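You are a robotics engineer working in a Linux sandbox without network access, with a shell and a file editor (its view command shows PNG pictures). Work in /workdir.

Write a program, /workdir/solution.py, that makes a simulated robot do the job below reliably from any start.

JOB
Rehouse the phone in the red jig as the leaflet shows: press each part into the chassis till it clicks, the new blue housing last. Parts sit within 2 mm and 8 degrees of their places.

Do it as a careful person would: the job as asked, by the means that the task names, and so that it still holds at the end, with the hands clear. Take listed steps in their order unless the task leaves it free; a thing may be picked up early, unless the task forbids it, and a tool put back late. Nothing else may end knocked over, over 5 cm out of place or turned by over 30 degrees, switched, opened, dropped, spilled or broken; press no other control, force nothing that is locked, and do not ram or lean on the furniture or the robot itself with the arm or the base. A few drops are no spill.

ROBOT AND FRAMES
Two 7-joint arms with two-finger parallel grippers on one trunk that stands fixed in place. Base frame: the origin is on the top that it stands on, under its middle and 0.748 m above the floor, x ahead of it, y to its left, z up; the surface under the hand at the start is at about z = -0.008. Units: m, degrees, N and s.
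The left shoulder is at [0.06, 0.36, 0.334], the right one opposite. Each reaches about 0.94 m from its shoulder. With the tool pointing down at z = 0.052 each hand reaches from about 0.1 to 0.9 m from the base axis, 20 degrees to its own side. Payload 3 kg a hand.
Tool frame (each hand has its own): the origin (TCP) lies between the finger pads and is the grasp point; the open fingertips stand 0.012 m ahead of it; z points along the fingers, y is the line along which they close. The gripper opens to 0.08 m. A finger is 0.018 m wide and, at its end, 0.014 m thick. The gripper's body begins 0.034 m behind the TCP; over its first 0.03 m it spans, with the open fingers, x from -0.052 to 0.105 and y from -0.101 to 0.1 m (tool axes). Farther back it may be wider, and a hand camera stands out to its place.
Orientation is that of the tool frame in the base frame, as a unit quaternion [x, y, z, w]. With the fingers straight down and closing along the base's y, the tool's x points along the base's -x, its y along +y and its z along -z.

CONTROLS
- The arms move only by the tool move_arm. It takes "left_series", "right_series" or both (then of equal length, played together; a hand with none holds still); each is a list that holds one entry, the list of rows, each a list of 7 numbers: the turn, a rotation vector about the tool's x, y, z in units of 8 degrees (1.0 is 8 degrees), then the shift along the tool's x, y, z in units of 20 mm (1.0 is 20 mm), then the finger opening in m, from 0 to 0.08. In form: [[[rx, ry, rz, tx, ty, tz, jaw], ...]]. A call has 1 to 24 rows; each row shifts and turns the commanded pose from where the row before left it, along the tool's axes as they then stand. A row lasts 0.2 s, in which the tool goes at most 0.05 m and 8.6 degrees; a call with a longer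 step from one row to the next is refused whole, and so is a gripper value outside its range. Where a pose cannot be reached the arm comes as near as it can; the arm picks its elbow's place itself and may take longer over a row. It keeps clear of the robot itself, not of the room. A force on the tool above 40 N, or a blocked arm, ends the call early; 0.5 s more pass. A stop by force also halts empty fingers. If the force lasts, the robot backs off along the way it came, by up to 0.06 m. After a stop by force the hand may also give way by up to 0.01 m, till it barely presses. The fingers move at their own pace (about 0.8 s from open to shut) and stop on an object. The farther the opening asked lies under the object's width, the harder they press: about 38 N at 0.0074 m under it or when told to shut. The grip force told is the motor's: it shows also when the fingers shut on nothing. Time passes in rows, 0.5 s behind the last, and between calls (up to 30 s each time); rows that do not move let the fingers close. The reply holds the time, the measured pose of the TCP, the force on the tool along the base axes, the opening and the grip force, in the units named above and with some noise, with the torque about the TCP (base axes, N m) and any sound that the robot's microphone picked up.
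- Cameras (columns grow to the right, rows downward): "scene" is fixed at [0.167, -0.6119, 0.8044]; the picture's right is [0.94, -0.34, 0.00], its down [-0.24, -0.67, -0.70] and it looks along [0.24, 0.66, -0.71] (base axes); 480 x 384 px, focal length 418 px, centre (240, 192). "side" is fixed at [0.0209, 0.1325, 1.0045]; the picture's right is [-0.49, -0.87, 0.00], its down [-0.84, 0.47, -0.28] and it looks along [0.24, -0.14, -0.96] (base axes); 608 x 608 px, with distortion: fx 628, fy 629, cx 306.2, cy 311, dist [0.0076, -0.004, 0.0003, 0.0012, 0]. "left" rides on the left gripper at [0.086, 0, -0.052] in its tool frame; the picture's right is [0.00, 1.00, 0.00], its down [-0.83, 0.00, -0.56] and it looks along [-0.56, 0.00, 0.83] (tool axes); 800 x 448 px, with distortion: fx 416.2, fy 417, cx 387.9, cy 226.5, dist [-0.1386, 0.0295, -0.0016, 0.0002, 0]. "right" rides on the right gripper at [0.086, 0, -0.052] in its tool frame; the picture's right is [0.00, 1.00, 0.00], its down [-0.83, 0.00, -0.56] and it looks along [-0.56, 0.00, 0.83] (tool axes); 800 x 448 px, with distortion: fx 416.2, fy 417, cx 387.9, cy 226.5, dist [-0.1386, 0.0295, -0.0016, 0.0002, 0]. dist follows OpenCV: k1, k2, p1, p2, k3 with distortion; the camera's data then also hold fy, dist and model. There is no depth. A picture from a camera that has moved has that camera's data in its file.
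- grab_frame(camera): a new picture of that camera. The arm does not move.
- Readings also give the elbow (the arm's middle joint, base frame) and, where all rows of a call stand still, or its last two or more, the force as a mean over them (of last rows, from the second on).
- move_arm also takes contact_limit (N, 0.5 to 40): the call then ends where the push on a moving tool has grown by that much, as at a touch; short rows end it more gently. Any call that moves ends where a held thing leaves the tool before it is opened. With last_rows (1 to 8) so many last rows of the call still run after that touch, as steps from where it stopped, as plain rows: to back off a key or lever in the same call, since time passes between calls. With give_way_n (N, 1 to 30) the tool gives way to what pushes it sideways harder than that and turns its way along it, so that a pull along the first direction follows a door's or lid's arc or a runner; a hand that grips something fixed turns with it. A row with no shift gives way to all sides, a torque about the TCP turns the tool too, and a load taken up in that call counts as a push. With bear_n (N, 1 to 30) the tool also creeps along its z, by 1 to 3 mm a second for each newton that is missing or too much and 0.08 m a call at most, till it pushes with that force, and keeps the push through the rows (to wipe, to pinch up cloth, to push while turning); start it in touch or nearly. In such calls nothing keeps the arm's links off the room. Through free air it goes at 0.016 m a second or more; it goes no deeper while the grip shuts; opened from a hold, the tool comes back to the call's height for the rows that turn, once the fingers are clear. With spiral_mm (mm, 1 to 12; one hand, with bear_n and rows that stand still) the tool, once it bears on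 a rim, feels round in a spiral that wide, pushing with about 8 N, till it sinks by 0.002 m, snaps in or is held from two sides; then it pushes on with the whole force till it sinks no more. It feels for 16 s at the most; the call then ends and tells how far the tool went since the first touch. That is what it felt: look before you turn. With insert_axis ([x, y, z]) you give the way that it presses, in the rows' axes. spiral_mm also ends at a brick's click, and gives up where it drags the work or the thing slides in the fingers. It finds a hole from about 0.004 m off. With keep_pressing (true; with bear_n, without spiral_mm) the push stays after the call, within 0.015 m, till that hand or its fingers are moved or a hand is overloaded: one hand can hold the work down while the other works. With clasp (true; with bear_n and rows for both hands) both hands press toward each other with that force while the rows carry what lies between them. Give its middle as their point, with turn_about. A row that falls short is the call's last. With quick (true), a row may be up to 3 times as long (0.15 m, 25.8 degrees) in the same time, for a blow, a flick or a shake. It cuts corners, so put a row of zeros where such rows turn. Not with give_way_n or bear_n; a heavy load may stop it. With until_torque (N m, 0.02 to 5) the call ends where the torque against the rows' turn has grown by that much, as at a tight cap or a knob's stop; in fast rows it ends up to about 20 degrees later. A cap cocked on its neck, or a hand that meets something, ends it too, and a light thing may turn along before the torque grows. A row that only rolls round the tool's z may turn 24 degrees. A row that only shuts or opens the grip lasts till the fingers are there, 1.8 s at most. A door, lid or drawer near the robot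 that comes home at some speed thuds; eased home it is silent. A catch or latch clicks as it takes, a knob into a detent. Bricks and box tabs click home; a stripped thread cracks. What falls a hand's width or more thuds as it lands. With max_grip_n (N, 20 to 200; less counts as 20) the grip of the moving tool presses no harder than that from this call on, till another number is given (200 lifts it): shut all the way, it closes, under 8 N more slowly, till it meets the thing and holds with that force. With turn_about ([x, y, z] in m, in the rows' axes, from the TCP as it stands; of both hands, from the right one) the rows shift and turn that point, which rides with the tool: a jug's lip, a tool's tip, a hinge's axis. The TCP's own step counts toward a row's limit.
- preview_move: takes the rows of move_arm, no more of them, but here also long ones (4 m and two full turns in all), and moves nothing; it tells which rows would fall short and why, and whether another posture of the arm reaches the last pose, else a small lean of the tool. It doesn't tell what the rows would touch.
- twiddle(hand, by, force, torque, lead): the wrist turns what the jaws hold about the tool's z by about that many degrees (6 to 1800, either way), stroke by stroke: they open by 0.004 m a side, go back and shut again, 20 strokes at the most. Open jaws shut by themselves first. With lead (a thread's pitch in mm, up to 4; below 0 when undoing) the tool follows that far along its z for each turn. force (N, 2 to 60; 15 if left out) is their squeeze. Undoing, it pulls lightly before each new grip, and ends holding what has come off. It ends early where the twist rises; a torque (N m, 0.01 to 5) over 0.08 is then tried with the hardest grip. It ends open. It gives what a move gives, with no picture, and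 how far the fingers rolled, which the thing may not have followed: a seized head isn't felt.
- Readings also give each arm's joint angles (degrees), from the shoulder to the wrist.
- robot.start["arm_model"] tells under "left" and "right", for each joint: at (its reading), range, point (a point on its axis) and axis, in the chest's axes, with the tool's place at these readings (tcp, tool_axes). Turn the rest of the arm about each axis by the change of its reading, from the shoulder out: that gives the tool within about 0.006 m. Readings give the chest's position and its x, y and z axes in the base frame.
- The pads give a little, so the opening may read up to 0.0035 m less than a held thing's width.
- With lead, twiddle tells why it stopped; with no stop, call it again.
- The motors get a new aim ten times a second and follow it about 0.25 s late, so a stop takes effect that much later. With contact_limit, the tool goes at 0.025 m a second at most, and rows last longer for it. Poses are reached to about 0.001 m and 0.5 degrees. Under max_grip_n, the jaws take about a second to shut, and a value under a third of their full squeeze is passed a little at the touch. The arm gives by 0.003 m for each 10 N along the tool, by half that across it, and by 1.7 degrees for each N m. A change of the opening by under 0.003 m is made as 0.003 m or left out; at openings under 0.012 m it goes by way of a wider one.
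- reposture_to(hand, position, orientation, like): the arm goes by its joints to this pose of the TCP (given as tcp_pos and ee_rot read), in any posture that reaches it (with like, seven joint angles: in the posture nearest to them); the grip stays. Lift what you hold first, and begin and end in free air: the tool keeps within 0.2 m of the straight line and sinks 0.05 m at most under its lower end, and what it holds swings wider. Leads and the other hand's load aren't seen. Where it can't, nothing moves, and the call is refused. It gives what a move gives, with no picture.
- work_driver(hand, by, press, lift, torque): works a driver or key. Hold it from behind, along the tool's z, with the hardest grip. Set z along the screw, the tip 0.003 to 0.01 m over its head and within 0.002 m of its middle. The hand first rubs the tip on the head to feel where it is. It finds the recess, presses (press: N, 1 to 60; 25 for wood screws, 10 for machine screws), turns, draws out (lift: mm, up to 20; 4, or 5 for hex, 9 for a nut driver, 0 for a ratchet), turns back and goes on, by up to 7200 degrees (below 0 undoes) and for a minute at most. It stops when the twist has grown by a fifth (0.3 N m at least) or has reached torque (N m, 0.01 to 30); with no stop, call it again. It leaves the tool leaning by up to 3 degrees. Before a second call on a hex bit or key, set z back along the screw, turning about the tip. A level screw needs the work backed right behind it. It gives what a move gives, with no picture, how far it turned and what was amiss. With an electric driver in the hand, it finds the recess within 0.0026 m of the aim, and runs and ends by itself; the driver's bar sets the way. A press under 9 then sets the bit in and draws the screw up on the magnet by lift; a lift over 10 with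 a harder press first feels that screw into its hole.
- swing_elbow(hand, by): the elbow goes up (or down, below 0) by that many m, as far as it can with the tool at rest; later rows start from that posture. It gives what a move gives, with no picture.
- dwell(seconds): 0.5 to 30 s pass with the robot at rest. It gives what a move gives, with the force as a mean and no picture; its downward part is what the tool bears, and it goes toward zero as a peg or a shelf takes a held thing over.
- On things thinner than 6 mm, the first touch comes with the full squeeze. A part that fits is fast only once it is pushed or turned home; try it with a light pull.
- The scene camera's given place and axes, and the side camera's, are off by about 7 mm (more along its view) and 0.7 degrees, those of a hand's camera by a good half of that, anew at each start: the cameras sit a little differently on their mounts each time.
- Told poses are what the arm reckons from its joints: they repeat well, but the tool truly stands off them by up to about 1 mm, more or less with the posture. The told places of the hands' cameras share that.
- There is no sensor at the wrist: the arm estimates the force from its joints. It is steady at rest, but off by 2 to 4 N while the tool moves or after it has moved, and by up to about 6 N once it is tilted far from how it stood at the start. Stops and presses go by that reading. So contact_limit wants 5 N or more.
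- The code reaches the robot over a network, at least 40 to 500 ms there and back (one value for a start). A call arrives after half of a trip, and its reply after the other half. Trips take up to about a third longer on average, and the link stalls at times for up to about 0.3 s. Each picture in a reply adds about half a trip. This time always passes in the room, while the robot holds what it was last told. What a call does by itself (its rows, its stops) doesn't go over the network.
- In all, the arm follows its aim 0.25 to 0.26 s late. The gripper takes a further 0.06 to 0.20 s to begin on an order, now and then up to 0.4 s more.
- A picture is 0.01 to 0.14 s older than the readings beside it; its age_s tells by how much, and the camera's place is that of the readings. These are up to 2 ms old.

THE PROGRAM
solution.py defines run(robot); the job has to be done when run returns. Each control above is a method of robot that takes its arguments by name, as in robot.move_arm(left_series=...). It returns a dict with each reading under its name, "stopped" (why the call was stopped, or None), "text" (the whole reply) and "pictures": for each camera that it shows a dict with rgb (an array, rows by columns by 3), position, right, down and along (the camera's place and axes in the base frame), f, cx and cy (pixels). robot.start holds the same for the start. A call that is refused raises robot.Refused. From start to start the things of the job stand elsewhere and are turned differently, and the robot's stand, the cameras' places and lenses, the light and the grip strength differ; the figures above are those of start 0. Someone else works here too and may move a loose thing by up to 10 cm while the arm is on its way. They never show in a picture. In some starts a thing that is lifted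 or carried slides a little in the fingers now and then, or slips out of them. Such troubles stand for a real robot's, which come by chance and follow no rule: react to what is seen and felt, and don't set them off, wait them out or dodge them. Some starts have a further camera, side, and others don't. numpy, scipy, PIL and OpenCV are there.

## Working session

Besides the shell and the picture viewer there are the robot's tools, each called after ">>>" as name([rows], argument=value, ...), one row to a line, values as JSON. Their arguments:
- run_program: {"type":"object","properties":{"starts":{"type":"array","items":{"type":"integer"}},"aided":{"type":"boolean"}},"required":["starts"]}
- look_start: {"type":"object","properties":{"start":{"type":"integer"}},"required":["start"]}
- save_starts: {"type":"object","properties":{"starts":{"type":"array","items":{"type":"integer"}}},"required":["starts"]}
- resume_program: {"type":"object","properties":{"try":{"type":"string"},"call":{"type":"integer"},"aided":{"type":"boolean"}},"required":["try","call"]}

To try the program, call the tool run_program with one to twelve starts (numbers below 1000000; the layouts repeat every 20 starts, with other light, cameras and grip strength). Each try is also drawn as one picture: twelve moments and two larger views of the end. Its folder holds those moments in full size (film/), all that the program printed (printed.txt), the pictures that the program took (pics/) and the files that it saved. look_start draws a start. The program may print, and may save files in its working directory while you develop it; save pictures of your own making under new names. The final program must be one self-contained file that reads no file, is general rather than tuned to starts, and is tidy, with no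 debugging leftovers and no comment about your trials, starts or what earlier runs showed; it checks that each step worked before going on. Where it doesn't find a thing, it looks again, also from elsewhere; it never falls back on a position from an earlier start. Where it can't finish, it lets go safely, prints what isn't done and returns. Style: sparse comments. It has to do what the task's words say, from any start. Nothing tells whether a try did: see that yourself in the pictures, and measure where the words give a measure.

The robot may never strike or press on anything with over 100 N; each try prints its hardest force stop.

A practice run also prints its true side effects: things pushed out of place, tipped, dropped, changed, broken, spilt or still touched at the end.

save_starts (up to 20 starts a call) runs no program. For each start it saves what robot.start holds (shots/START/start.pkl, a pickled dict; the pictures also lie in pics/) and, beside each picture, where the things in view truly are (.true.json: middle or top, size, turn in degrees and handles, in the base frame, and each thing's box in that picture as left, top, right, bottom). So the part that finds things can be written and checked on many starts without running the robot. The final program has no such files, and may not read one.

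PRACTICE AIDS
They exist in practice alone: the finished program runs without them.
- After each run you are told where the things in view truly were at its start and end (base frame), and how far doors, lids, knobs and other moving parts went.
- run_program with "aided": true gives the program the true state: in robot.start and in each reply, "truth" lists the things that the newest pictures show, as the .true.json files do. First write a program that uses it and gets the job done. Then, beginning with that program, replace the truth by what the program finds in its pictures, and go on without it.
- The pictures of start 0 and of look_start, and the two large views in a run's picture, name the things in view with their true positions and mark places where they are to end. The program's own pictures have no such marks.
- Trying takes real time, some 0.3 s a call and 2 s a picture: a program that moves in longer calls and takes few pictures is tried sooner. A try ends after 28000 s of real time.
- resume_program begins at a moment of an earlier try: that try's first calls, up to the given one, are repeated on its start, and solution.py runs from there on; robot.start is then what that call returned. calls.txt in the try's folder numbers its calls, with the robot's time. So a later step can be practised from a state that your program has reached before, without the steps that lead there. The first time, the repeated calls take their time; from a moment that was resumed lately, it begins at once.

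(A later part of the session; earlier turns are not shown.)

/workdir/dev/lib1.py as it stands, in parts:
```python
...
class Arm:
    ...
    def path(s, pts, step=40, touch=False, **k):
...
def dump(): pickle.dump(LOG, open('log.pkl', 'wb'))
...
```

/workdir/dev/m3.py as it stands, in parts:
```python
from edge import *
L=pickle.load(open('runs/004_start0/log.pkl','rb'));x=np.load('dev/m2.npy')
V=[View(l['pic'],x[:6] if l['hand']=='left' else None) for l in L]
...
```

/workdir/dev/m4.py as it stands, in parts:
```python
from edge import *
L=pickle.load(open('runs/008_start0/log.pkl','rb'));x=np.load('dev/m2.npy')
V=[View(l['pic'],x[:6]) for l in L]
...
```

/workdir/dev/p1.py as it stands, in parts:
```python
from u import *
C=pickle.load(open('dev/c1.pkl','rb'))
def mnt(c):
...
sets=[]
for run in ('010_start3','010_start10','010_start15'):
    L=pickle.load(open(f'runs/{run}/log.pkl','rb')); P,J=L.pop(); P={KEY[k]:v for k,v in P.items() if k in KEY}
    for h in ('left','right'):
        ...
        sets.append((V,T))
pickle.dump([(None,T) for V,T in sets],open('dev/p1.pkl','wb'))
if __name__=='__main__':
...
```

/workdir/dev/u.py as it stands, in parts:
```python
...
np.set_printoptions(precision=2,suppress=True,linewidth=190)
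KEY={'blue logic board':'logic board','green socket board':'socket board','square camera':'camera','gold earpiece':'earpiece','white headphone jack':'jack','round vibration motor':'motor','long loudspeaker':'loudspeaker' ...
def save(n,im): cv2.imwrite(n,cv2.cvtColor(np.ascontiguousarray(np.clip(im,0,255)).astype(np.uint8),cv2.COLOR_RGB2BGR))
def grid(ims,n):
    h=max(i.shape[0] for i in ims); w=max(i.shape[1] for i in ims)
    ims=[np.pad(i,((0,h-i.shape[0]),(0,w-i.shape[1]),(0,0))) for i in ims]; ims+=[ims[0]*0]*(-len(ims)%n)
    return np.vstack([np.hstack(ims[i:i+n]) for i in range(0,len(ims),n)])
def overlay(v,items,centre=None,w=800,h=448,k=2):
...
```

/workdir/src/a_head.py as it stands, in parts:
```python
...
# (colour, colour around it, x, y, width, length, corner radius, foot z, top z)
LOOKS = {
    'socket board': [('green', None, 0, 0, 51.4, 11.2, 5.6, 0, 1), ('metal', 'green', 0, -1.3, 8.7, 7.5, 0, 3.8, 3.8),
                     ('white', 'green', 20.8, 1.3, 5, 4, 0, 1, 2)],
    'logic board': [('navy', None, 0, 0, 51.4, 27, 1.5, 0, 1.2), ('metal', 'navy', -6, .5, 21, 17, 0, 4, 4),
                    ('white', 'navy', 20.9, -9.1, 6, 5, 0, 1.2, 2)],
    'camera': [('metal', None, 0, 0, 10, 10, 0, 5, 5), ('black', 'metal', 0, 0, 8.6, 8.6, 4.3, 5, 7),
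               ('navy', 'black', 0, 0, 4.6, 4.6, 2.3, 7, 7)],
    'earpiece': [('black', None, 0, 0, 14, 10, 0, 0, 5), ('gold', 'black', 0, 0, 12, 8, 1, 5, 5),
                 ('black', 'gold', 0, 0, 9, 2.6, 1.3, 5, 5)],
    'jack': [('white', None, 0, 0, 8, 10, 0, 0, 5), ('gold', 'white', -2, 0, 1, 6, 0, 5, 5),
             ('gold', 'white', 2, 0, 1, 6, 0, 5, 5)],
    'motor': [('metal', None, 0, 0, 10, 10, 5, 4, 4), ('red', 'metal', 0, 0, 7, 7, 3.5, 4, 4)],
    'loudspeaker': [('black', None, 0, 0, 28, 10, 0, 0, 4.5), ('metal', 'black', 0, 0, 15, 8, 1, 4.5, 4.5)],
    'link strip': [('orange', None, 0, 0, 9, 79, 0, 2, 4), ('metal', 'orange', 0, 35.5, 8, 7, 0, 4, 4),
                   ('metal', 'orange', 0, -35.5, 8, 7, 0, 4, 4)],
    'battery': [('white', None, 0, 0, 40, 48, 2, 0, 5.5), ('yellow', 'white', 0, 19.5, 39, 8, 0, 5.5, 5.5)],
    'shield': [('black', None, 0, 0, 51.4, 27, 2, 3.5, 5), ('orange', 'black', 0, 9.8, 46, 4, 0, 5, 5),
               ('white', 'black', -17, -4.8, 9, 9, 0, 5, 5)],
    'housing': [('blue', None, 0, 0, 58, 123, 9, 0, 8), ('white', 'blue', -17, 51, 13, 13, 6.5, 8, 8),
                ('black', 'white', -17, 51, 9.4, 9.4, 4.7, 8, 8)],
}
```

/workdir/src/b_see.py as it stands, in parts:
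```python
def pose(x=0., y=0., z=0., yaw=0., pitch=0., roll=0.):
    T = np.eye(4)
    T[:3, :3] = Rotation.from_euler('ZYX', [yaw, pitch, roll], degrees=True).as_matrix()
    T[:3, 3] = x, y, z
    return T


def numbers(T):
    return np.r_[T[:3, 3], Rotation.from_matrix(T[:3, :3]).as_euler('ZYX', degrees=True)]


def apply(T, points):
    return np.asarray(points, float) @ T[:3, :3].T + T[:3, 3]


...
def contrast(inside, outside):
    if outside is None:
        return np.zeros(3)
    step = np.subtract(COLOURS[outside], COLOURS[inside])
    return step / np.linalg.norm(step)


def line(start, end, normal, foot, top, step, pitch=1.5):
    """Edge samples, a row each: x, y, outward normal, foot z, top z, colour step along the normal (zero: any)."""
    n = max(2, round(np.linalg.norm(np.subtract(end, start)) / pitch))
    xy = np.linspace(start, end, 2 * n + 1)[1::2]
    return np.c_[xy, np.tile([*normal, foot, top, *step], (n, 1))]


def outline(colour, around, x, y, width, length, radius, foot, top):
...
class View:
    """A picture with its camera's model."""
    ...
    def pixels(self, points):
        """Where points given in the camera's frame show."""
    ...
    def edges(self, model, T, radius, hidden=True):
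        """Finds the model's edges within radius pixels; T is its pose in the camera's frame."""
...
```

View /workdir/v/a.png

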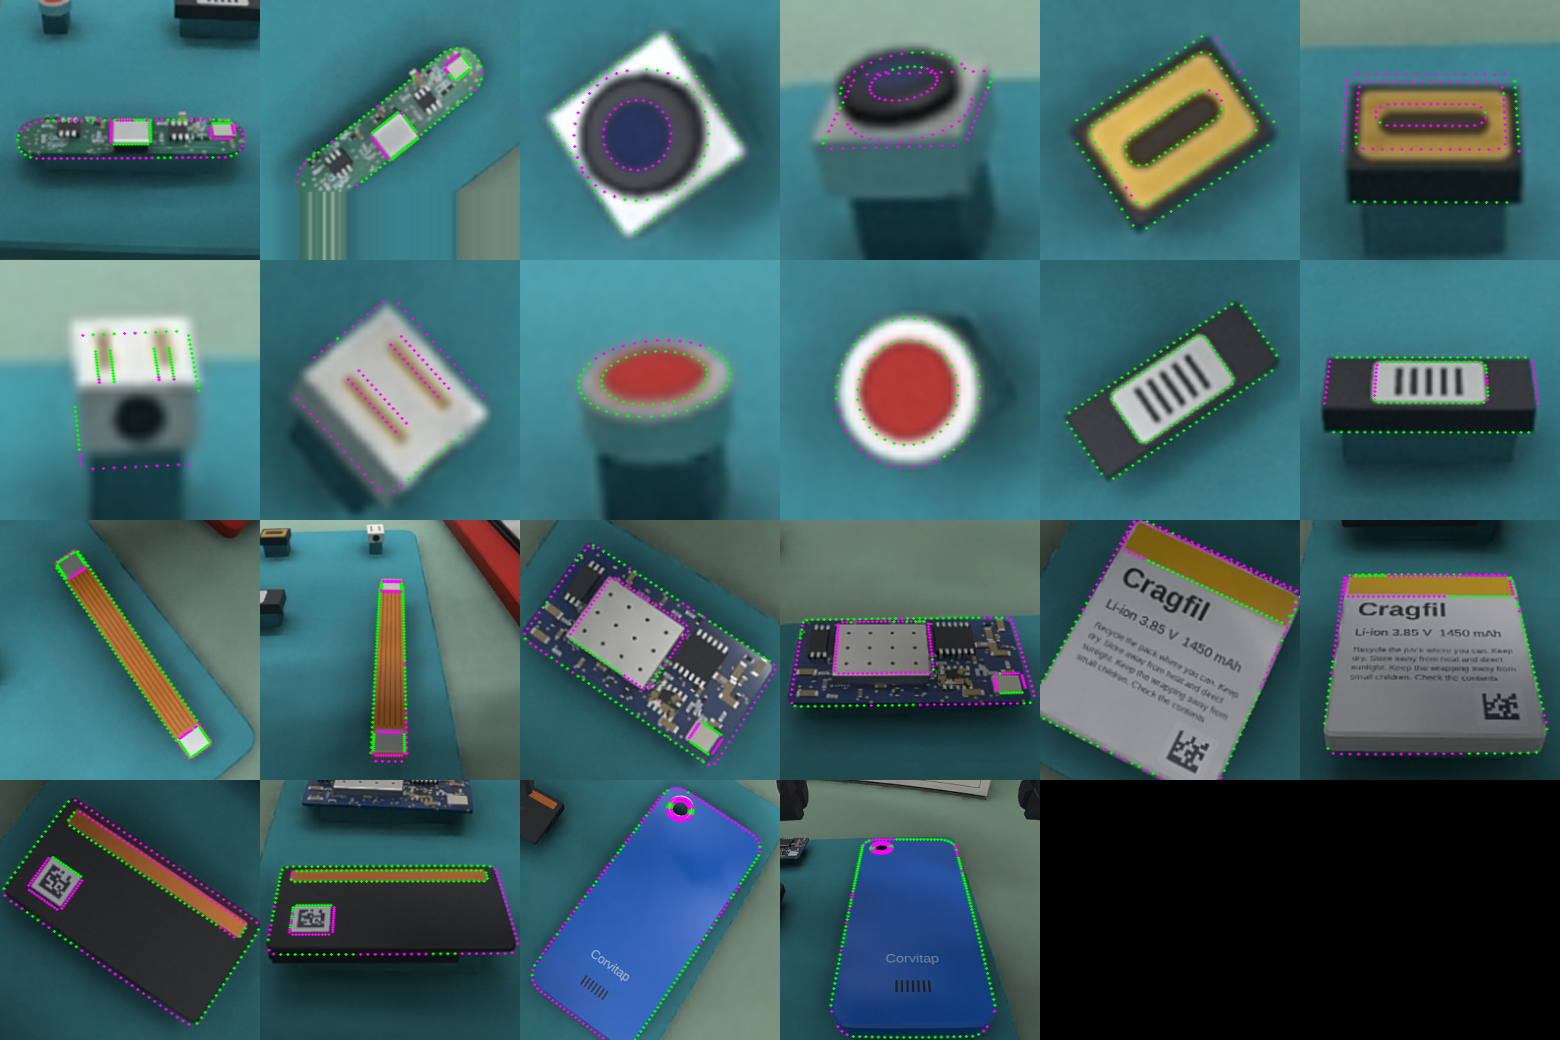

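```bash
cd /workdir; cat > dev/p2.py <<'E'
from u import *
import scipy.sparse as sp
C=pickle.load(open('dev/c1.pkl','rb'))
def mnt(c):
    T=np.eye(4); T[:3,3]=c[:3]; T[:3,:3]=Rotation.from_rotvec(c[3:6],degrees=True).as_matrix(); return T
TT=[t for _,t in pickle.load(open('dev/p1.pkl','rb'))]; sets=[]
for run in ('010_start3','010_start10','010_start15'):
    L=pickle.load(open(f'runs/{run}/log.pkl','rb'))[:-1]
    for h in ('left','right'):
        V=[]
        for l in L:
            if l['hand']==h and (l['tag'] in KEY or l['tag']=='jig'):
                H=np.eye(4); H[:3,:3]=l['R']; H[:3,3]=l['p']; V.append(View(l['pic'],mnt(C[run,h]),H,l['gap']))
        sets.append((V,TT[len(sets)]))
L=pickle.load(open('runs/004_start0/log.pkl','rb')); V=[]
for l in L[17:26]:
    H=np.eye(4); H[:3,:3]=l['R']; H[:3,3]=l['p']*1000; V.append(View(l['pic'],mnt(np.load('dev/m2.npy')),H,80))
sets.append((V,{n:pose(x,y,5,a) for n,x,y,a in (('jack',356.6,122.06,-84),('earpiece',353.5,172.45,-89),('camera',350.9,222.25,-87),('motor',295.75,219.25,-86),('loudspeaker',298.4,169.25,-88),('socket board',242.1,191.2,-85),('link strip',273,113,-90))}))
D={n:np.array([l[2:] for l in LOOKS[n]],float) for n in LOOKS}
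idx={}; sig=[]
def var(k,s):
    if k not in idx: idx[k]=len(sig); sig.extend(s)
    return idx[k]+np.arange(len(s))
acc={}
for it,rad in enumerate((4,3,3,2,2,1.5,1.5,1.5)):
    rows=[];R=[];W=[]
    for si,(V,T) in enumerate(sets):
        for vi,v in enumerate(V):
            for n in T:
                Tc=inv(v.camera)@T[n]
                if np.linalg.norm(Tc[:3,3])>215 or inv(Tc)[2,3]<.5*np.linalg.norm(Tc[:3,3]): continue
                for li,l in enumerate(LOOKS[n]):
                    d=D[n][li]; E=outline(*l[:2],*d); P,uv,nn,tr=v.edges(E,Tc,rad)
                    if len(P)<3: continue
                    f=lambda T,P:((v.pixels(apply(T,P))-uv)*nn).sum(1); r=f(Tc,P); e=1e-3
                    J=[(f(pose(*(-k*e))@Tc,P)-r)/e for k in np.eye(6)]+[(f(Tc@pose(*(k*e)),P)-r)/e for k in np.eye(4)]
                    J.append(J[8])
                    s=np.sign(P[:,:2]-d[:2]); z=np.zeros(len(P)); foot=(P[:,2]==d[5])&(d[5]!=d[6])
                    g=lambda dP:(f(Tc,P+e*dP)-r)/e
                    rel=(P[:,:2]-d[:2])/d[2:4]
                    cor=np.maximum(abs(P[:,:2]-d[:2])-(d[2:4]/2-d[4]),0)/max(d[4],1e-3); on=(cor>1e-3).all(1)
                    J+=[g(np.array([1,0,0])),g(np.array([0,1,0])),g(np.c_[rel[:,0],z,z]),g(np.c_[z,rel[:,1],z]),g(np.c_[s*(cor-1)*on[:,None],z]),g(np.c_[z,z,foot]),g(np.c_[z,z,~foot])]
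                    rnd=l[6]==0 or l[6]*2>=min(l[4:6])
                    cols=np.r_[var(('v',si,vi),[.4]*3+[.05]*3),var(('p',si,n),[3,3,.03,3]),var(('z',si),[3]),var(('d',n,li),[1e-4 if li==0 else 2]*2+[2,2,1e-4 if rnd else 2,1e-4 if (li==0 and n in('earpiece','loudspeaker','battery','logic board','socket board')) else 1,1])]
                    rows.append((cols,np.array(J).T)); R.append(r); W.append(tr)
    N=len(sig); x=np.zeros(N); cur=np.zeros(N)
    for k,i in idx.items():
        if k in acc: cur[i:i+len(acc[k])]=acc[k]
        if k[0]=='p': cur[i+2]=sets[k[1]][1][k[2]][2,3]-np.mean([t[2,3] for t in sets[k[1]][1].values()])
    for sc in np.geomspace(rad,max(rad/4,.4),5):
        A=np.diag(1/np.array(sig)**2); b=cur/np.array(sig)**2
        for (c,J),r,w in zip(rows,R,W):
            w=w/(sc**2+(r+J@x[c])**2)*.3; A[np.ix_(c,c)]+=J.T*w@J; b[c]+=J.T*w@r
        x=-np.linalg.solve(A,b)
    print(it,np.median(abs(np.concatenate([(r+J@x[c])[w>.3] for (c,J),r,w in zip(rows,R,W)]))))
    for k,i in idx.items():
        if k[0]=='v': v=sets[k[1]][0][k[2]]; v.camera=v.camera@pose(*x[i:i+6]); acc[k]=acc.get(k,0)+x[i:i+6]
        if k[0]=='p': T=sets[k[1]][1]; T[k[2]]=T[k[2]]@pose(*x[i:i+4])
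        if k[0]=='z':
            for t in sets[k[1]][1].values(): t[2,3]+=x[i]
        if k[0]=='d':
            d=D[k[1]][k[2]]; l=LOOKS[k[1]][k[2]]; d+=x[i:i+7]; d[4]=max(d[4],0)
            if l[7]==l[8]: d[5]=d[6]
            if l[6]==0: d[4]=0
            if l[6]*2>=min(l[4:6]): d[4]=min(d[2:4])/2
for n in D:
    for l,d in zip(LOOKS[n],D[n]): print(n,l[0],d)
for si,(V,T) in enumerate(sets): print(si,np.array([t[2,3] for t in T.values()]), list(C.values())[si][8] if si<6 else 1.3)
print(np.std([a for a in acc.values()],0))
pickle.dump([T for V,T in sets],open('dev/p2.pkl','wb'))
ims=[]
for V,T in sets[:2]:
    for n in T:
        E=np.vstack([outline(*l[:2],*d) for l,d in zip(LOOKS[n],D[n])]); s=max(LOOKS[n][0][4:6])
        for v in sorted(V,key=lambda v:np.linalg.norm(v.pixels(apply(inv(v.camera),T[n][:3,3]))-[400,224]))[:2]:
            Tc=inv(v.camera)@T[n]; w=int((s+8)*416/Tc[2,3]/2)*2
            ims.append(overlay(v,[(E,Tc)],v.pixels(apply(Tc,[0,0,3])),w,w,260/w))
save('v/a.png',grid(ims,6))
E
python3 dev/p2.py
```

```text
0 0.2152766240258731
1 0.16754508846887792
2 0.16377477869411128
3 0.14712035525997905
4 0.14586605058444152
5 0.13875822317518338
6 0.13800824551677673
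7 0.137529358660254
socket board green [-0.    0.   51.73 11.13  5.56  0.    0.46]
socket board metal [ 0.2  -1.72  8.02  7.56  0.    3.14  3.14]
socket board white [21.11  1.01  4.98  4.    0.    1.13  1.11]
logic board navy [-0.    0.   51.55 27.11  1.83  0.    0.06]
logic board metal [-6.    0.03 20.9  16.91  0.    2.82  2.82]
logic board white [21.05 -9.08  6.06  4.99  0.    0.86  0.97]
camera metal [ 0.    0.   10.06 10.02  0.    4.47  4.47]
camera black [ 0.04 -0.05  8.23  8.24  4.11  4.71  6.14]
camera navy [-0.65 -0.02  4.75  6.32  2.37  5.78  5.78]
earpiece black [ 0.   -0.   13.98  9.1   0.   -0.    4.05]
earpiece gold [-0.01  0.51 12.11  8.1   1.27  4.05  4.05]
earpiece black [-0.01  0.48  8.83  2.89  1.44  4.18  4.18]
jack white [ 0.   -0.    7.99  9.95  0.   -0.3   4.5 ]
jack gold [-2.01  0.07  1.05  6.    0.    4.64  4.64]
jack gold [2.   0.06 1.07 6.   0.   4.64 4.64]
motor metal [ 0.   -0.    9.74  9.74  4.87  3.33  3.33]
motor red [-0.01  0.01  6.88  6.88  3.44  3.67  3.67]
loudspeaker black [ 0.    0.   28.1  10.14  0.   -0.    4.18]
loudspeaker metal [ 0.   -0.01 15.11  8.11  1.23  4.45  4.45]
link strip orange [-0.    0.    9.   78.31  0.    3.34  3.21]
link strip metal [-0.02 35.48  8.06  7.05  0.    3.32  3.32]
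link strip metal [ -0.01 -35.53   8.06   7.06   0.     3.3    3.3 ]
battery white [ 0.    0.   40.03 47.97  1.67 -0.    4.59]
battery yellow [ 0.   19.47 38.31  7.16  0.    5.05  5.05]
shield black [-0.    0.   51.51 27.08  1.72  4.07  3.83]
shield orange [ 0.    9.57 46.16  4.13  0.    4.17  4.17]
shield white [-16.99  -4.96   8.17   8.19   0.     4.22   4.22]
housing blue [  0.    -0.    57.83 122.94   8.21  -1.23   6.85]
housing white [-17.03  51.03  13.07  13.13   6.53   7.82   7.82]
housing black [-17.03  51.04   9.52   9.54   4.76   7.77   7.77]
0 [9.75 9.71 9.67 9.68 9.72 9.69 9.68] 5.168666843410637
1 [10.34 10.25 10.32 10.32] 5.970848485616867
2 [7.86 7.82 7.8  7.83 7.82 7.81 7.85] 3.6239287751063243
3 [8.69 8.7  8.69 8.69] 4.186851468813407
4 [12.14 12.13 12.13 12.16 12.12 12.1  12.13] 7.801826068756049
5 [12.09 12.09 12.07 12.07] 7.785891579552362
6 [5.47 5.46 5.48 5.46 5.46 5.51 5.47] 1.3
[0.29 0.36 0.24 0.03 0.04 0.03]
```

View /workdir/v/a.png

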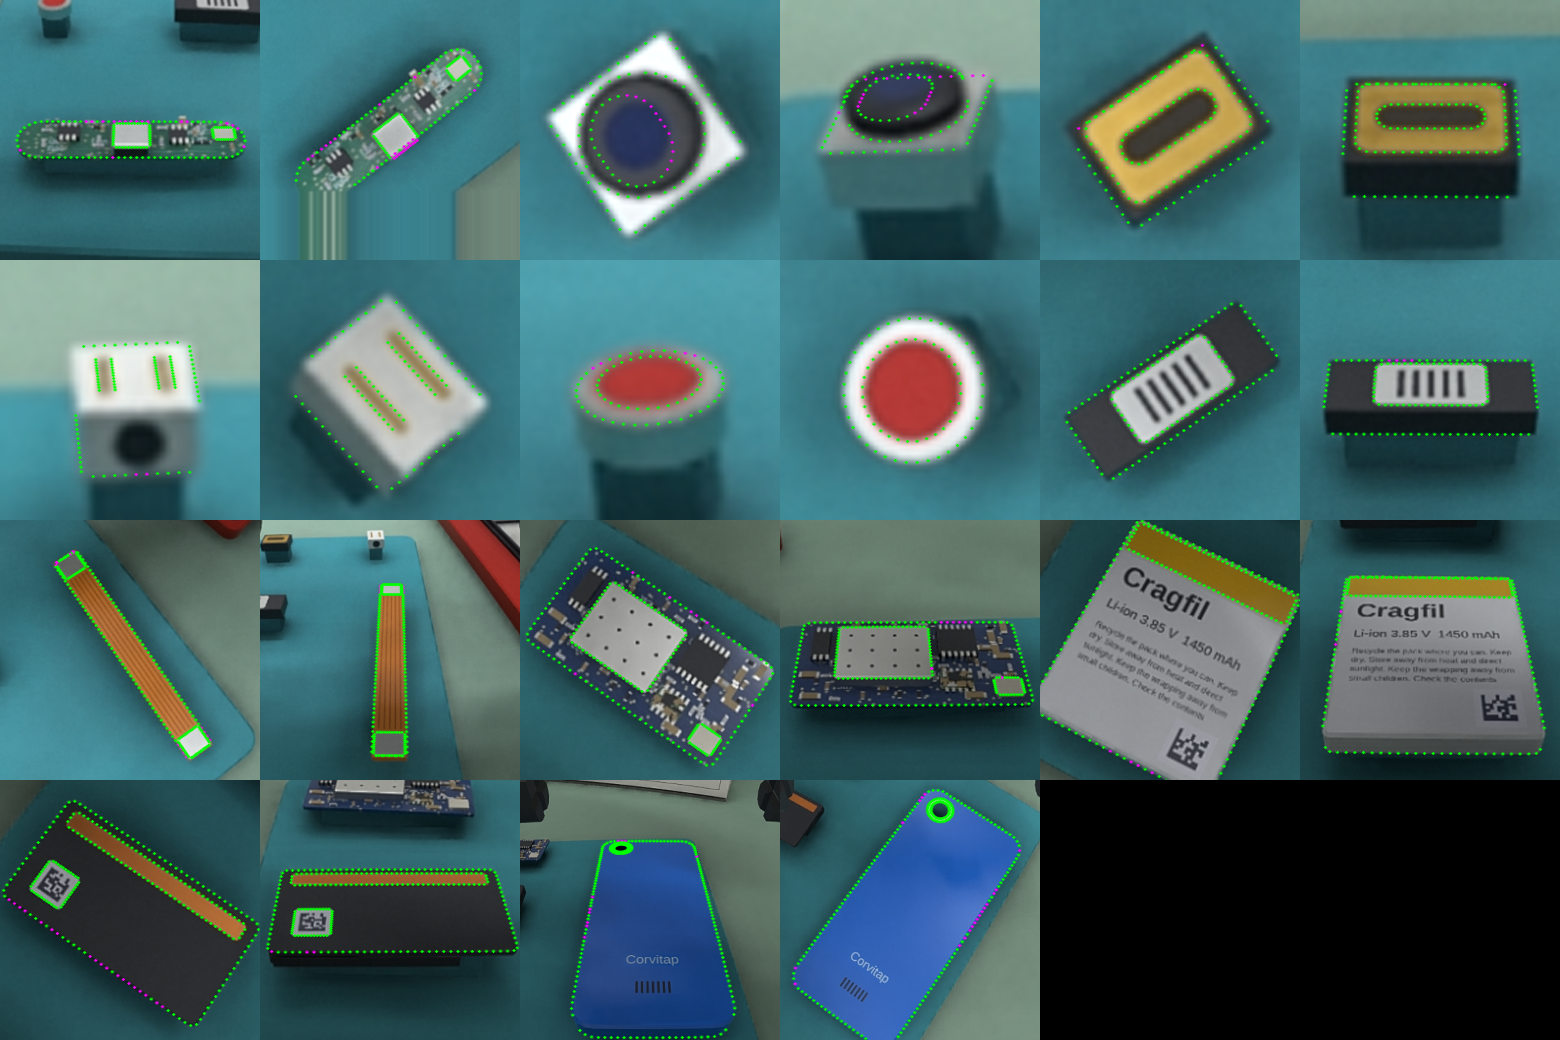

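```bash
cd /workdir; python3 - <<'E'
import re
s=open('src/a_head.py').read()
s=s[:s.index('LOOKS = {')]+'''LOOKS = {
    'socket board': [('green', None, 0, 0, 51.5, 11.1, 5.55, 0, 1), ('metal', 'green', 0, -1.7, 8, 7.5, 0, 3.7, 3.7),
                     ('white', 'green', 21, 1, 5, 4, 0, 1.7, 1.7)],
    'logic board': [('navy', None, 0, 0, 51.4, 27, 1.8, .3, 1), ('metal', 'navy', -6, 0, 20.9, 16.9, 0, 3.6, 3.6),
                    ('white', 'navy', 21, -9.05, 6, 5, 0, 1.7, 1.7)],
    'jack': [('white', None, 0, 0, 8, 10, 0, .2, 5), ('gold', 'white', -2, 0, 1, 6, 0, 5.15, 5.15),
             ('gold', 'white', 2, 0, 1, 6, 0, 5.15, 5.15)],
    'earpiece': [('black', None, 0, 0, 14, 10, 0, .2, 4.5), ('gold', 'black', 0, 0, 12.1, 8.1, 1.2, 4.6, 4.6),
                 ('black', 'gold', 0, 0, 8.8, 2.9, 1.45, 4.7, 4.7)],
    'camera': [('metal', None, 0, 0, 10, 10, 0, 5, 5), ('black', 'metal', 0, 0, 8.2, 8.2, 4.1, 5.2, 6.7)],
    'loudspeaker': [('black', None, 0, 0, 28, 10, 0, .2, 4.8), ('metal', 'black', 0, 0, 15.1, 8.1, 1.2, 5, 5)]
    + [('black', 'metal', x, 0, .9, 5, 0, 5.1, 5.1) for x in (-4, -2, 0, 2, 4)],
    'motor': [('metal', None, 0, 0, 9.8, 9.8, 4.9, 3.9, 3.9), ('red', 'metal', 0, 0, 6.9, 6.9, 3.45, 4.2, 4.2)],
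    'link strip': [('orange', None, 0, 0, 9, 79, 0, 2.5, 3.8), ('metal', 'orange', 0, 35.5, 8, 7, 0, 3.85, 3.85),
                   ('metal', 'orange', 0, -35.5, 8, 7, 0, 3.85, 3.85)],
    'battery': [('white', None, 0, 0, 40, 48, 1.7, .6, 5.3), ('yellow', 'white', 0, 19.5, 38.3, 7.2, 0, 5.8, 5.8)],
    'shield': [('black', None, 0, 0, 51.4, 27, 1.7, 4.2, 4.7), ('orange', 'black', 0, 9.55, 46.1, 4.1, 0, 5, 5),
               ('white', 'black', -17, -5, 8.15, 8.15, 0, 5, 5)],
    'housing': [('blue', None, 0, 0, 57.8, 122.9, 8.2, 0, 7.6), ('white', 'blue', -17, 51, 13.1, 13.1, 6.55, 8.6, 8.6),
                ('black', 'white', -17, 51, 9.5, 9.5, 4.75, 8.6, 8.6)],
}
'''
open('src/a_head.py','w').write(s)
s=open('dev/p2.py').read()
s=s.replace("[1e-4 if li==0 else 2]*2+[2,2,1e-4 if rnd else 2,1e-4 if (li==0 and n in('earpiece','loudspeaker','battery','logic board','socket board')) else 1,1]","[1e-4 if li==0 else .02]*2+[1e-4 if li==0 else .02]*2+[1e-4,1,1e-4 if (n,li) in (('jack',1),('shield',1)) else 1]")
open('dev/p2.py','w').write(s)
E
python3 dev/p2.py | tail -42
cat > src/c_models.py <<'E'


def chassis_edges():
    floor, rib, rim = 2.95, 4.55, 5.5
    to_floor, to_jig = contrast('black', 'metal'), np.array([.7, -.7, 0])
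    rows = [line((-10, side * 61.4), (10, side * 61.4), (0, side), 0, 3.5, to_jig, 1) for side in (-1, 1)]
    rows += [line((side * 28.85, -42), (side * 28.85, 42), (side, 0), 0, 3.5, to_jig, 2) for side in (-1, 1)]
    across = [(-58.6, 1, -19, 19, rim), (-46.81, -1, -24, 14, rib), (-45.37, 1, -12, 13, rib), (-34.78, -1, -12, 13, rib),
              (-33.35, 1, -24, 13, rib), (15.32, -1, -24, 13, rib), (16.75, 1, -24, 14, rib), (44.39, -1, -24, 24, rib)]
    lengthwise = [(-26.06, 1, -31, 42, rim), (26.06, -1, -50, 42, rim), (14.65, -1, -31, 14, rib), (16.03, 1, -44, 15, rib),
                  (-15.45, -1, -43, -36, rib), (-14.04, 1, -43, -36, rib)]
    for left, right in (-22.34, -11.72), (-7.35, 7.35), (12.72, 21.34):
        across += [(45.81, 1, left + 1, right - 1, rib), (56.43, -1, left + 1, right - 1, rib)]
        lengthwise += [(left, 1, 48, 54, rib), (right, -1, 48, 54, rib)]
    rows += [line((a, y), (b, y), (0, side), floor, top, to_floor) for y, side, a, b, top in across]
    rows += [line((x, a), (x, b), (side, 0), floor, top, to_floor) for x, side, a, b, top in lengthwise]
    return np.vstack(rows)


def finger_edges(gap, A=(8.7, 12.3, 10.3, 10.3)):
    """Edges on the fingers' faces toward the camera, and the pose of those faces in the tool's frame."""
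    rows = []
    for side in -1, 1:
        inner = side * gap / 2
        rows += [line((inner + side * A[2], -3), (inner + side * A[3], 10), (side, 0), 0, 0, contrast('black', 'white'), .6),
                 line((inner + side * 2.5, A[1]), (inner + side * 9, A[1]), (0, 1), 0, 0, contrast('black', 'orange'), .3)]
    return np.vstack(rows), pose(A[0], 0, 0, 90, 0, 90)


EDGES = {name: np.vstack([outline(*layer) for layer in layers]) for name, layers in LOOKS.items()}
CHASSIS = chassis_edges()
JIG = outline('red', 'white', 0, 0, 93.4, 158.4, 5, np.nan, 0)
JIG[:, 6:] = -.7, .7, 0
E
cat > dev/f1.py <<'E'
from u import *
C=pickle.load(open('dev/c1.pkl','rb'))
def mnt(c):
    T=np.eye(4); T[:3,3]=c[:3]; T[:3,:3]=Rotation.from_rotvec(c[3:6],degrees=True).as_matrix(); return T
S=[]
for run in ('010_start3','010_start10','010_start15'):
    L=pickle.load(open(f'runs/{run}/log.pkl','rb'))[:-1]
    for h in ('left','right'):
        V=[]
        for l in L:
            if l['hand']==h and l['tag']=='jig':
                H=np.eye(4); H[:3,:3]=l['R']; H[:3,3]=l['p']; V.append(View(l['pic'],mnt(C[run,h]),H,l['gap']))
        def scene(x):
            o=[]
            for v in V:
                E,F=finger_edges(v.gap)
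                for sd in (-1,1): o.append((v,E[E[:,0]*sd>0],inv(v.camera)@v.hand@F@pose(x[0]+sd*x[3],x[1],x[2]),False))
            return o
        x,m=fit(scene,[1,1,1,1],(6,4,2,1.5)); print(run,h,x,m.sum(0),[round(v.gap,1) for v in V], numbers(inv(V[0].hand)@V[0].told), numbers(inv(V[2].hand)@V[2].told))
        S.append((V,scene(x)))
save('v/a.png',grid([overlay(V[i],[s[1:] for s in sc if s[0] is V[i]],(390,380),520,130,1.5) for V,sc in S for i in (0,1)],2))
E
python3 dev/f1.py
```

```text
socket board green [-0.   -0.   51.5  11.1   5.55  0.84  1.21]
socket board metal [ 0.08 -1.68  8.    7.53  0.    3.78  3.78]
socket board white [21.    1.05  4.97  3.99  0.    1.77  1.77]
logic board navy [-0.   -0.   51.4  27.    1.8   0.91  1.06]
logic board metal [-6.    0.05 20.88 16.89  0.    3.74  3.74]
logic board white [21.01 -9.03  6.05  5.03  0.    1.81  1.81]
jack white [ 0.   -0.    8.   10.    0.    0.23  5.  ]
jack gold [-2.01  0.    1.05  6.    0.    5.15  5.15]
jack gold [2.   0.   1.07 6.   0.   5.15 5.15]
earpiece black [ 0.    0.   14.   10.    0.    0.4   3.66]
earpiece gold [-0.03  0.01 12.1   8.09  1.2   4.55  4.55]
earpiece black [-0.02 -0.02  8.81  2.89  1.44  4.69  4.69]
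camera metal [-0.    0.   10.   10.    0.    5.03  5.03]
camera black [ 0.01 -0.02  8.21  8.22  4.11  5.22  6.67]
loudspeaker black [ 0.    0.   28.   10.    0.    0.42  4.82]
loudspeaker metal [-0.   -0.02 15.09  8.1   1.2   5.    5.  ]
loudspeaker black [-4.   -0.    0.92  5.    0.    5.06  5.06]
loudspeaker black [-2.   -0.    0.93  5.    0.    5.06  5.06]
loudspeaker black [-0.   -0.    0.92  5.    0.    5.06  5.06]
loudspeaker black [ 2.   -0.    0.93  5.    0.    5.06  5.06]
loudspeaker black [ 4.   -0.    0.92  5.    0.    5.05  5.05]
motor metal [ 0.   -0.    9.8   9.8   4.9   3.87  3.87]
motor red [-0.01  0.01  6.87  6.88  3.44  4.23  4.23]
link strip orange [ 0.    0.    9.   79.    0.    3.86  3.71]
link strip metal [-0.03 35.46  8.05  7.04  0.    3.86  3.86]
link strip metal [ -0.03 -35.5    8.05   7.06   0.     3.89   3.89]
battery white [-0.    0.   40.   48.    1.7   0.63  5.31]
battery yellow [ 0.01 19.47 38.3   7.16  0.    5.78  5.78]
shield black [-0.   -0.   51.4  27.    1.7   4.82  4.72]
shield orange [ 0.    9.55 46.11  4.13  0.    5.    5.  ]
shield white [-16.98  -4.96   8.16   8.18   0.     5.04   5.04]
housing blue [  0.    -0.    57.8  122.9    8.2   -0.38   7.65]
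housing white [-17.02  51.    13.07  13.11   6.54   8.65   8.65]
housing black [-17.02  51.     9.52   9.52   4.76   8.6    8.6 ]
0 [9.2  9.2  9.18 9.17 9.22 9.2  9.17] 5.168666843410637
1 [9.64 9.58 9.63 9.63] 5.970848485616867
2 [7.31 7.3  7.3  7.3  7.3  7.31 7.34] 3.6239287751063243
3 [7.94 7.98 7.95 7.95] 4.186851468813407
4 [11.6  11.62 11.63 11.65 11.61 11.61 11.62] 7.801826068756049
5 [11.37 11.39 11.38 11.37] 7.785891579552362
6 [4.97 4.98 4.97 4.96 4.97 4.98 4.97] 1.3
[0.3  0.39 0.24 0.04 0.04 0.03]
010_start3 left [-0.28 -2.39  0.15 -0.95] [226.94 440.  ] [80.0, 20.2, 50.2, 10.2, 80.0] [ 87.56  -0.19 -51.83  89.99   0.02 -34.24] [ 87.49  -0.26 -51.62  89.97   0.06 -34.35]
010_start3 right [-0.2   0.68 -0.12 -0.69] [230.09 440.  ] [80.0, 19.8, 49.8, 9.6, 79.6] [ 86.55  -0.17 -52.8   90.02   0.06 -34.28] [ 86.57  -0.18 -52.8   90.01  -0.02 -34.24]
010_start10 left [-0.01  0.67  0.3  -0.95] [210.09 440.  ] [80.0, 20.2, 50.2, 10.3, 80.0] [ 87.25  -0.32 -51.99  89.75  -0.13 -34.17] [ 87.45  -0.3  -51.93  89.86  -0.21 -34.25]
010_start10 right [ 0.08  0.46  0.09 -0.79] [197.66 440.  ] [80.0, 20.2, 50.2, 10.3, 80.0] [ 86.74  -0.83 -52.87  89.83  -0.1  -34.06] [ 86.68  -0.53 -52.75  89.81  -0.07 -34.26]
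010_start15 left [ 0.21  1.16  0.25 -0.91] [222.22 440.  ] [80.0, 20.2, 50.2, 10.1, 79.8] [ 87.42  -0.3  -51.86  89.93   0.09 -34.29] [ 87.8    0.02 -51.95  89.91  -0.07 -34.21]
010_start15 right [ 0.12 -0.43  0.26 -0.88] [204.18 440.  ] [80.0, 19.9, 50.0, 9.9, 80.0] [ 87.01  -0.28 -52.54  90.    -0.   -34.23] [ 86.85  -0.33 -52.74  90.04   0.02 -34.13]
```

View /workdir/v/a.png

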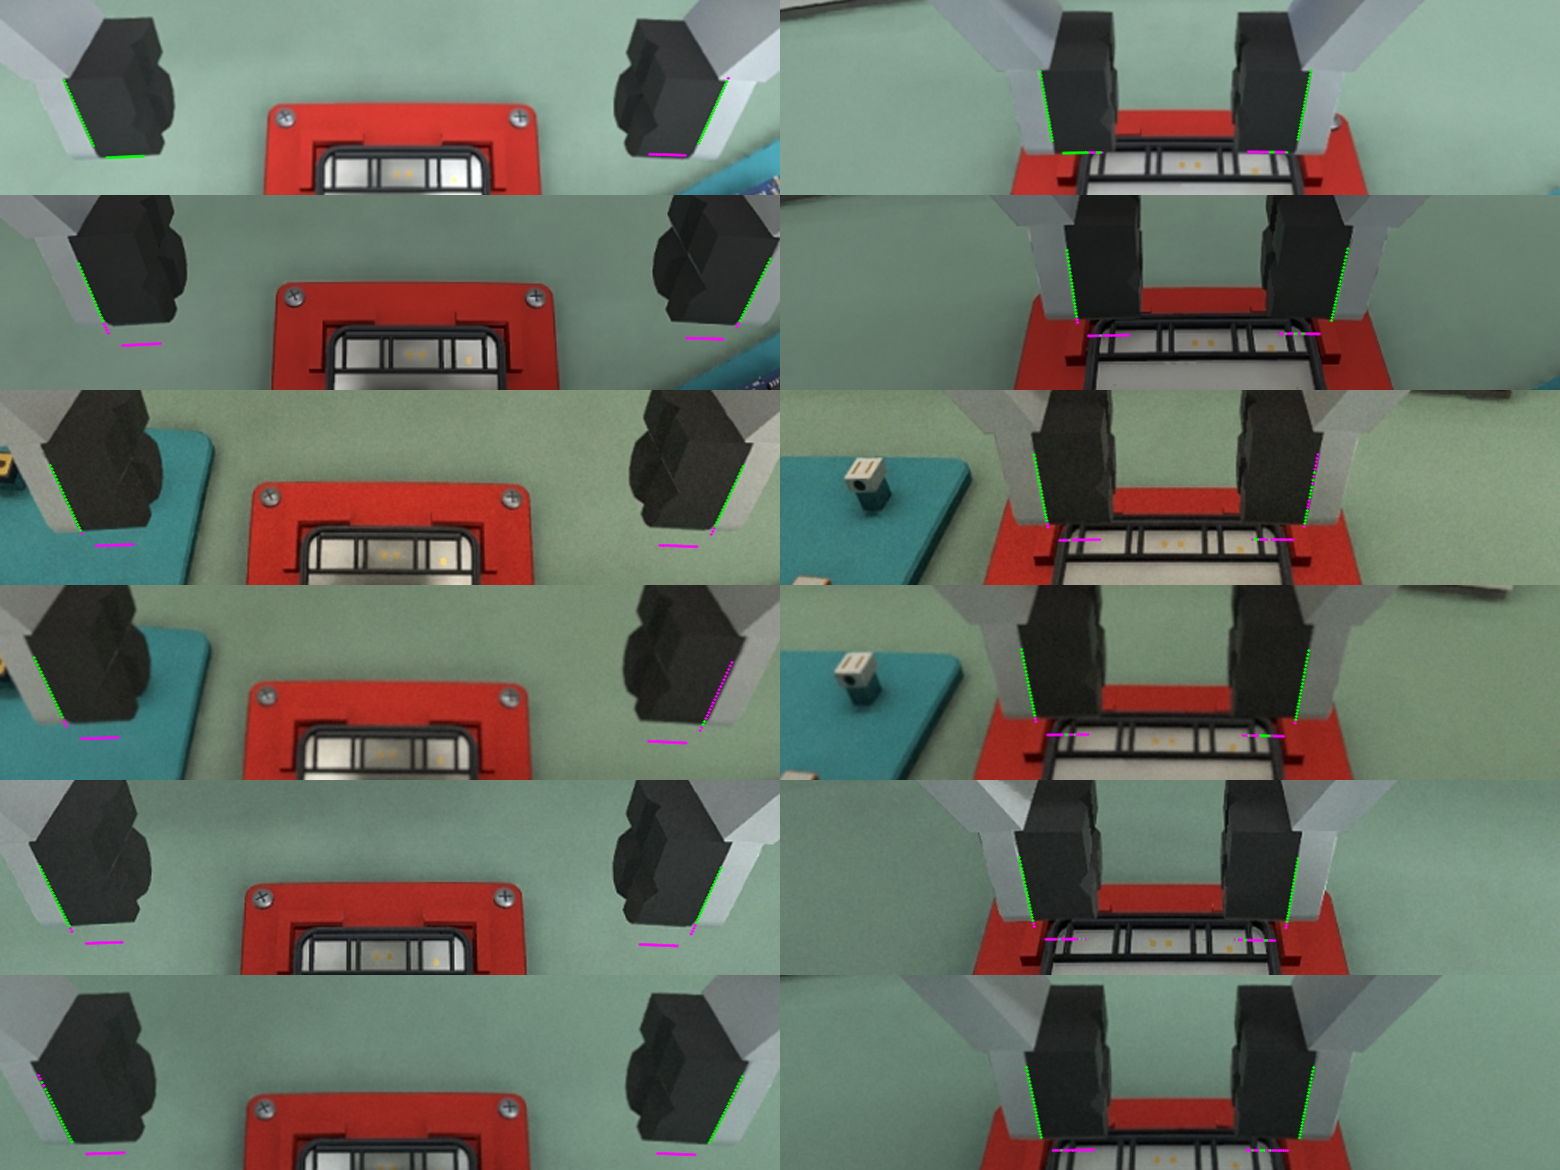

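```bash
cd /workdir; sed -i 's/A=(8.7, 12.3, 10.3, 10.3)/A=(8.85, 9.3, 9.45, 9.45)/; s/A\[2\], -3)/A[2], -5)/; s/A\[3\], 10)/A[3], 8)/; s/side \* 9, A/side * 8.5, A/' src/c_models.py; sed -i "s/,\[round(v.gap,1) for v in V\].*/)/" dev/f1.py; python3 dev/f1.py
cat > /tmp/a.py <<'E'
import sys; sys.path.insert(0,'dev')
from u import *
L=pickle.load(open('runs/008_start0/log.pkl','rb')); print([l['tag'] for l in L])
save('v/b.png',grid([cv2.resize(l['pic']['rgb'][::-1,::-1][20:170,300:520],None,fx=1.75,fy=1.75,interpolation=cv2.INTER_CUBIC) for l in L[:20]],4))
E
python3 /tmp/a.py
```

```text
010_start3 left [-0.14  0.05  0.7  -0.49] [228.37 420.  ]
010_start3 right [-0.2   0.33 -0.28  0.18] [285.7 420. ]
010_start10 left [-0.01  0.5   0.18 -0.1 ] [344.96 420.  ]
010_start10 right [ 0.09 -0.28 -0.08  0.08] [265.51 420.  ]
010_start15 left [ 0.21  0.54  0.12 -0.06] [274.54 420.  ]
010_start15 right [ 0.12  0.21  0.13 -0.03] [327.91 420.  ]
['green held', 'green hover', 'green in', 'green done', 'earpiece held', 'earpiece hover', 'earpiece in', 'earpiece done', 'motor held', 'motor hover', 'motor in', 'motor done', 'speaker held', 'speaker hover', 'speaker in', 'speaker done', 'jack held', 'jack hover', 'jack in', 'jack done']
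```

View /workdir/v/b.png

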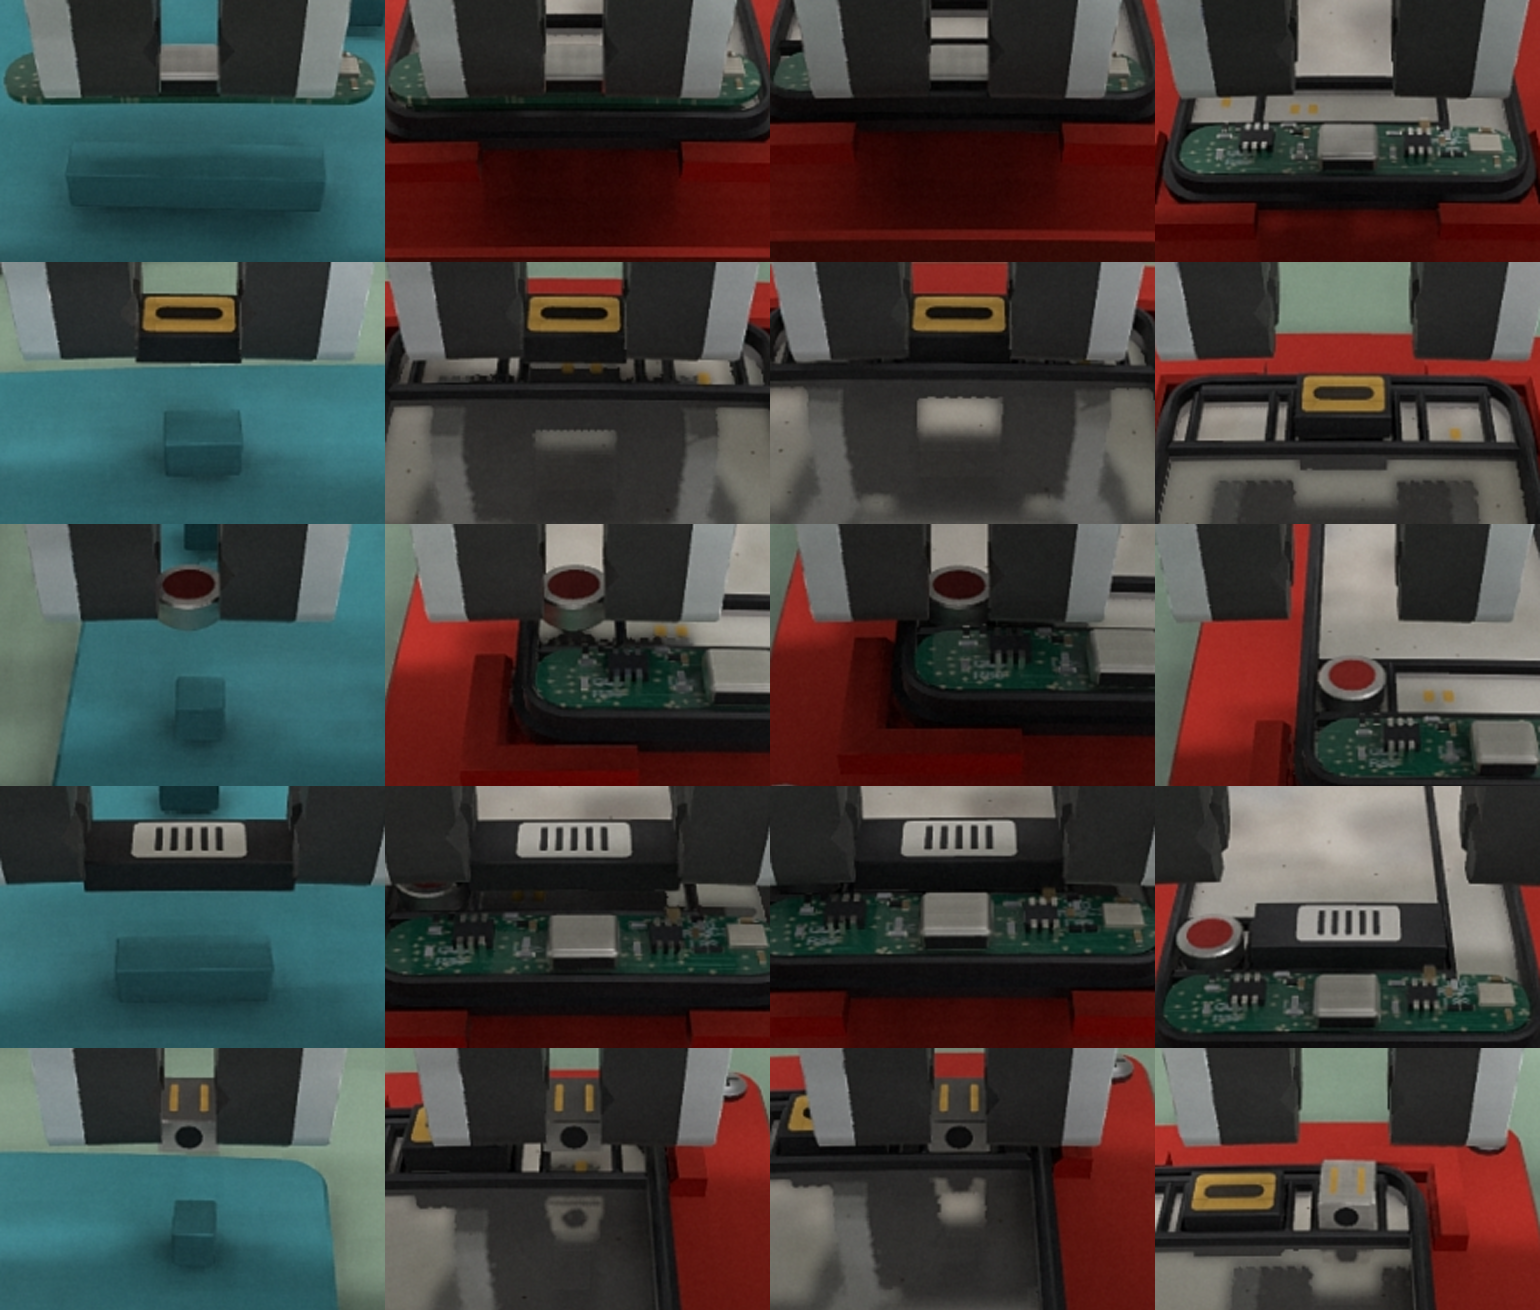

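```bash
cd /workdir; cut -c1-220 runs/009_start4/printed.txt | head -40; echo; cut -c1-220 runs/009_start19/printed.txt | head -30; python3 -c "
import pickle
s=pickle.load(open('shots/0/start.pkl','rb')); print(s['arm_model'])"
```

```text
[0.0, 1.0, 0.0, 0.0] [0.0, 1.0, 0.0, 0.0] [5.9, -5.0, 6.5, 136.5, 0.8, 48.5, 11.9]
   >> ['head pan, tilt: [-1.7, 63.8]']
   >> ['head pan, tilt: [-1.7, 63.8]']
   >> ['head pan, tilt: [-1.7, 63.8]']
   >> ['head pan, tilt: [-1.7, 63.8]']
   >> ['head pan, tilt: [-1.7, 63.8]']
   >> ['head pan, tilt: [-1.7, 63.8]']
Traceback (most recent call last):
  File "solution.py", line 80, in run
    J = P['stripped phone chassis']; print('J', J)
        ~^^^^^^^^^^^^^^^^^^^^^^^^^^
KeyError: 'stripped phone chassis'

[0.0, 1.0, 0.0, 0.0] [-0.002, 1.0, 0.0, -0.002] [-86.9, -17.4, -2.0, 147.2, -1.0, 50.2, -88.4]
J [ 306. -401.    7.  -86.]
Traceback (most recent call last):
  File "solution.py", line 84, in run
    M = P[mat]
        ~^^^^^
KeyError: 'small parts mat'
{'left': {'at': [5.21, 3.06, 3.62, 113.72, -0.34, 63.23, 9.13], 'range': [[-164.0, 164.0], [-99.0, 99.0], [-164.0, 164.0], [6.0, 174.0], [-164.0, 164.0], [-33.0, 179.0], [-209.0, 119.0]], 'point': [[0.06, 0.36, 0.0], [0.06, 0.36, 0.0], [0.0768, 0.3585, 0.3156], [0.1582, 0.3458, 0.3112], [0.5336, 0.2872, 0.2119], [0.5336, 0.2872, 0.2119], [0.6206, 0.2737, 0.1049]], 'axis': [[0.0, 0.0, -1.0], [0.0908, 0.9959, 0.0], [-0.0531, 0.0048, -0.9986], [0.1534, 0.9882, -0.0034], [-0.882, 0.1385, 0.4504], [0.156, 0.9878, 0.0019], [-0.0003, -0.0019, 1.0]], 'slides': [False, False, False, False, False, False, False], 'tcp': [0.6206, 0.2739, 0.0049], 'tool_axes': [[-1.0, -0.0026, -0.0003], [-0.0026, 1.0, 0.0019], [0.0003, 0.0019, -1.0]]}, 'right': {'at': [6.75, -14.52, 8.97, 150.22, 3.31, 44.26, 13.24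], 'range': [[-164.0, 164.0], [-99.0, 99.0], [-164.0, 164.0], [6.0, 174.0], [-164.0, 164.0], [-33.0, 179.0], [-209.0, 119.0]], 'point': [[0.06, -0.36, 0.0], [0.06, -0.36, 0.0], [-0.0187, -0.3693, 0.3059], [0.0581, -0.3473, 0.3264], [0.3752, -0.2685, 0.1084], [0.3752, -0.2685, 0.1084], [0.4608, -0.2485, 0.0012]], 'axis': [[0.0, 0.0, 1.0], [-0.1176, 0.9931, 0.0], [-0.249, -0.0295, 0.9681], [-0.2661, 0.9632, -0.0391], [0.6786, 0.1584, -0.7172], [-0.2261, 0.9741, 0.0012], [-0.0017, 0.0008, -1.0]], 'slides': [False, False, False, False, False, False, False], 'tcp': [0.4606, -0.2485, -0.0988], 'tool_axes': [[-1.0, 0.003, 0.0017], [0.003, 1.0, 0.0008], [-0.0017, 0.0008, -1.0]]}}
```

```bash
cd /workdir; cat > /tmp/a.py <<'E'
import sys; sys.path.insert(0,'dev')
from u import *
ims=[]
for s in (4,14,19):
    st=pickle.load(open(f'shots/{s}/start.pkl','rb')); ims.append(np.vstack([cv2.resize(st['pictures']['scene']['rgb'],(520,416)),cv2.resize(st['pictures']['side']['rgb'],(520,520))]))
save('v/a.png',grid(ims,3))
E
python3 /tmp/a.py
```

```text
(no output)
```

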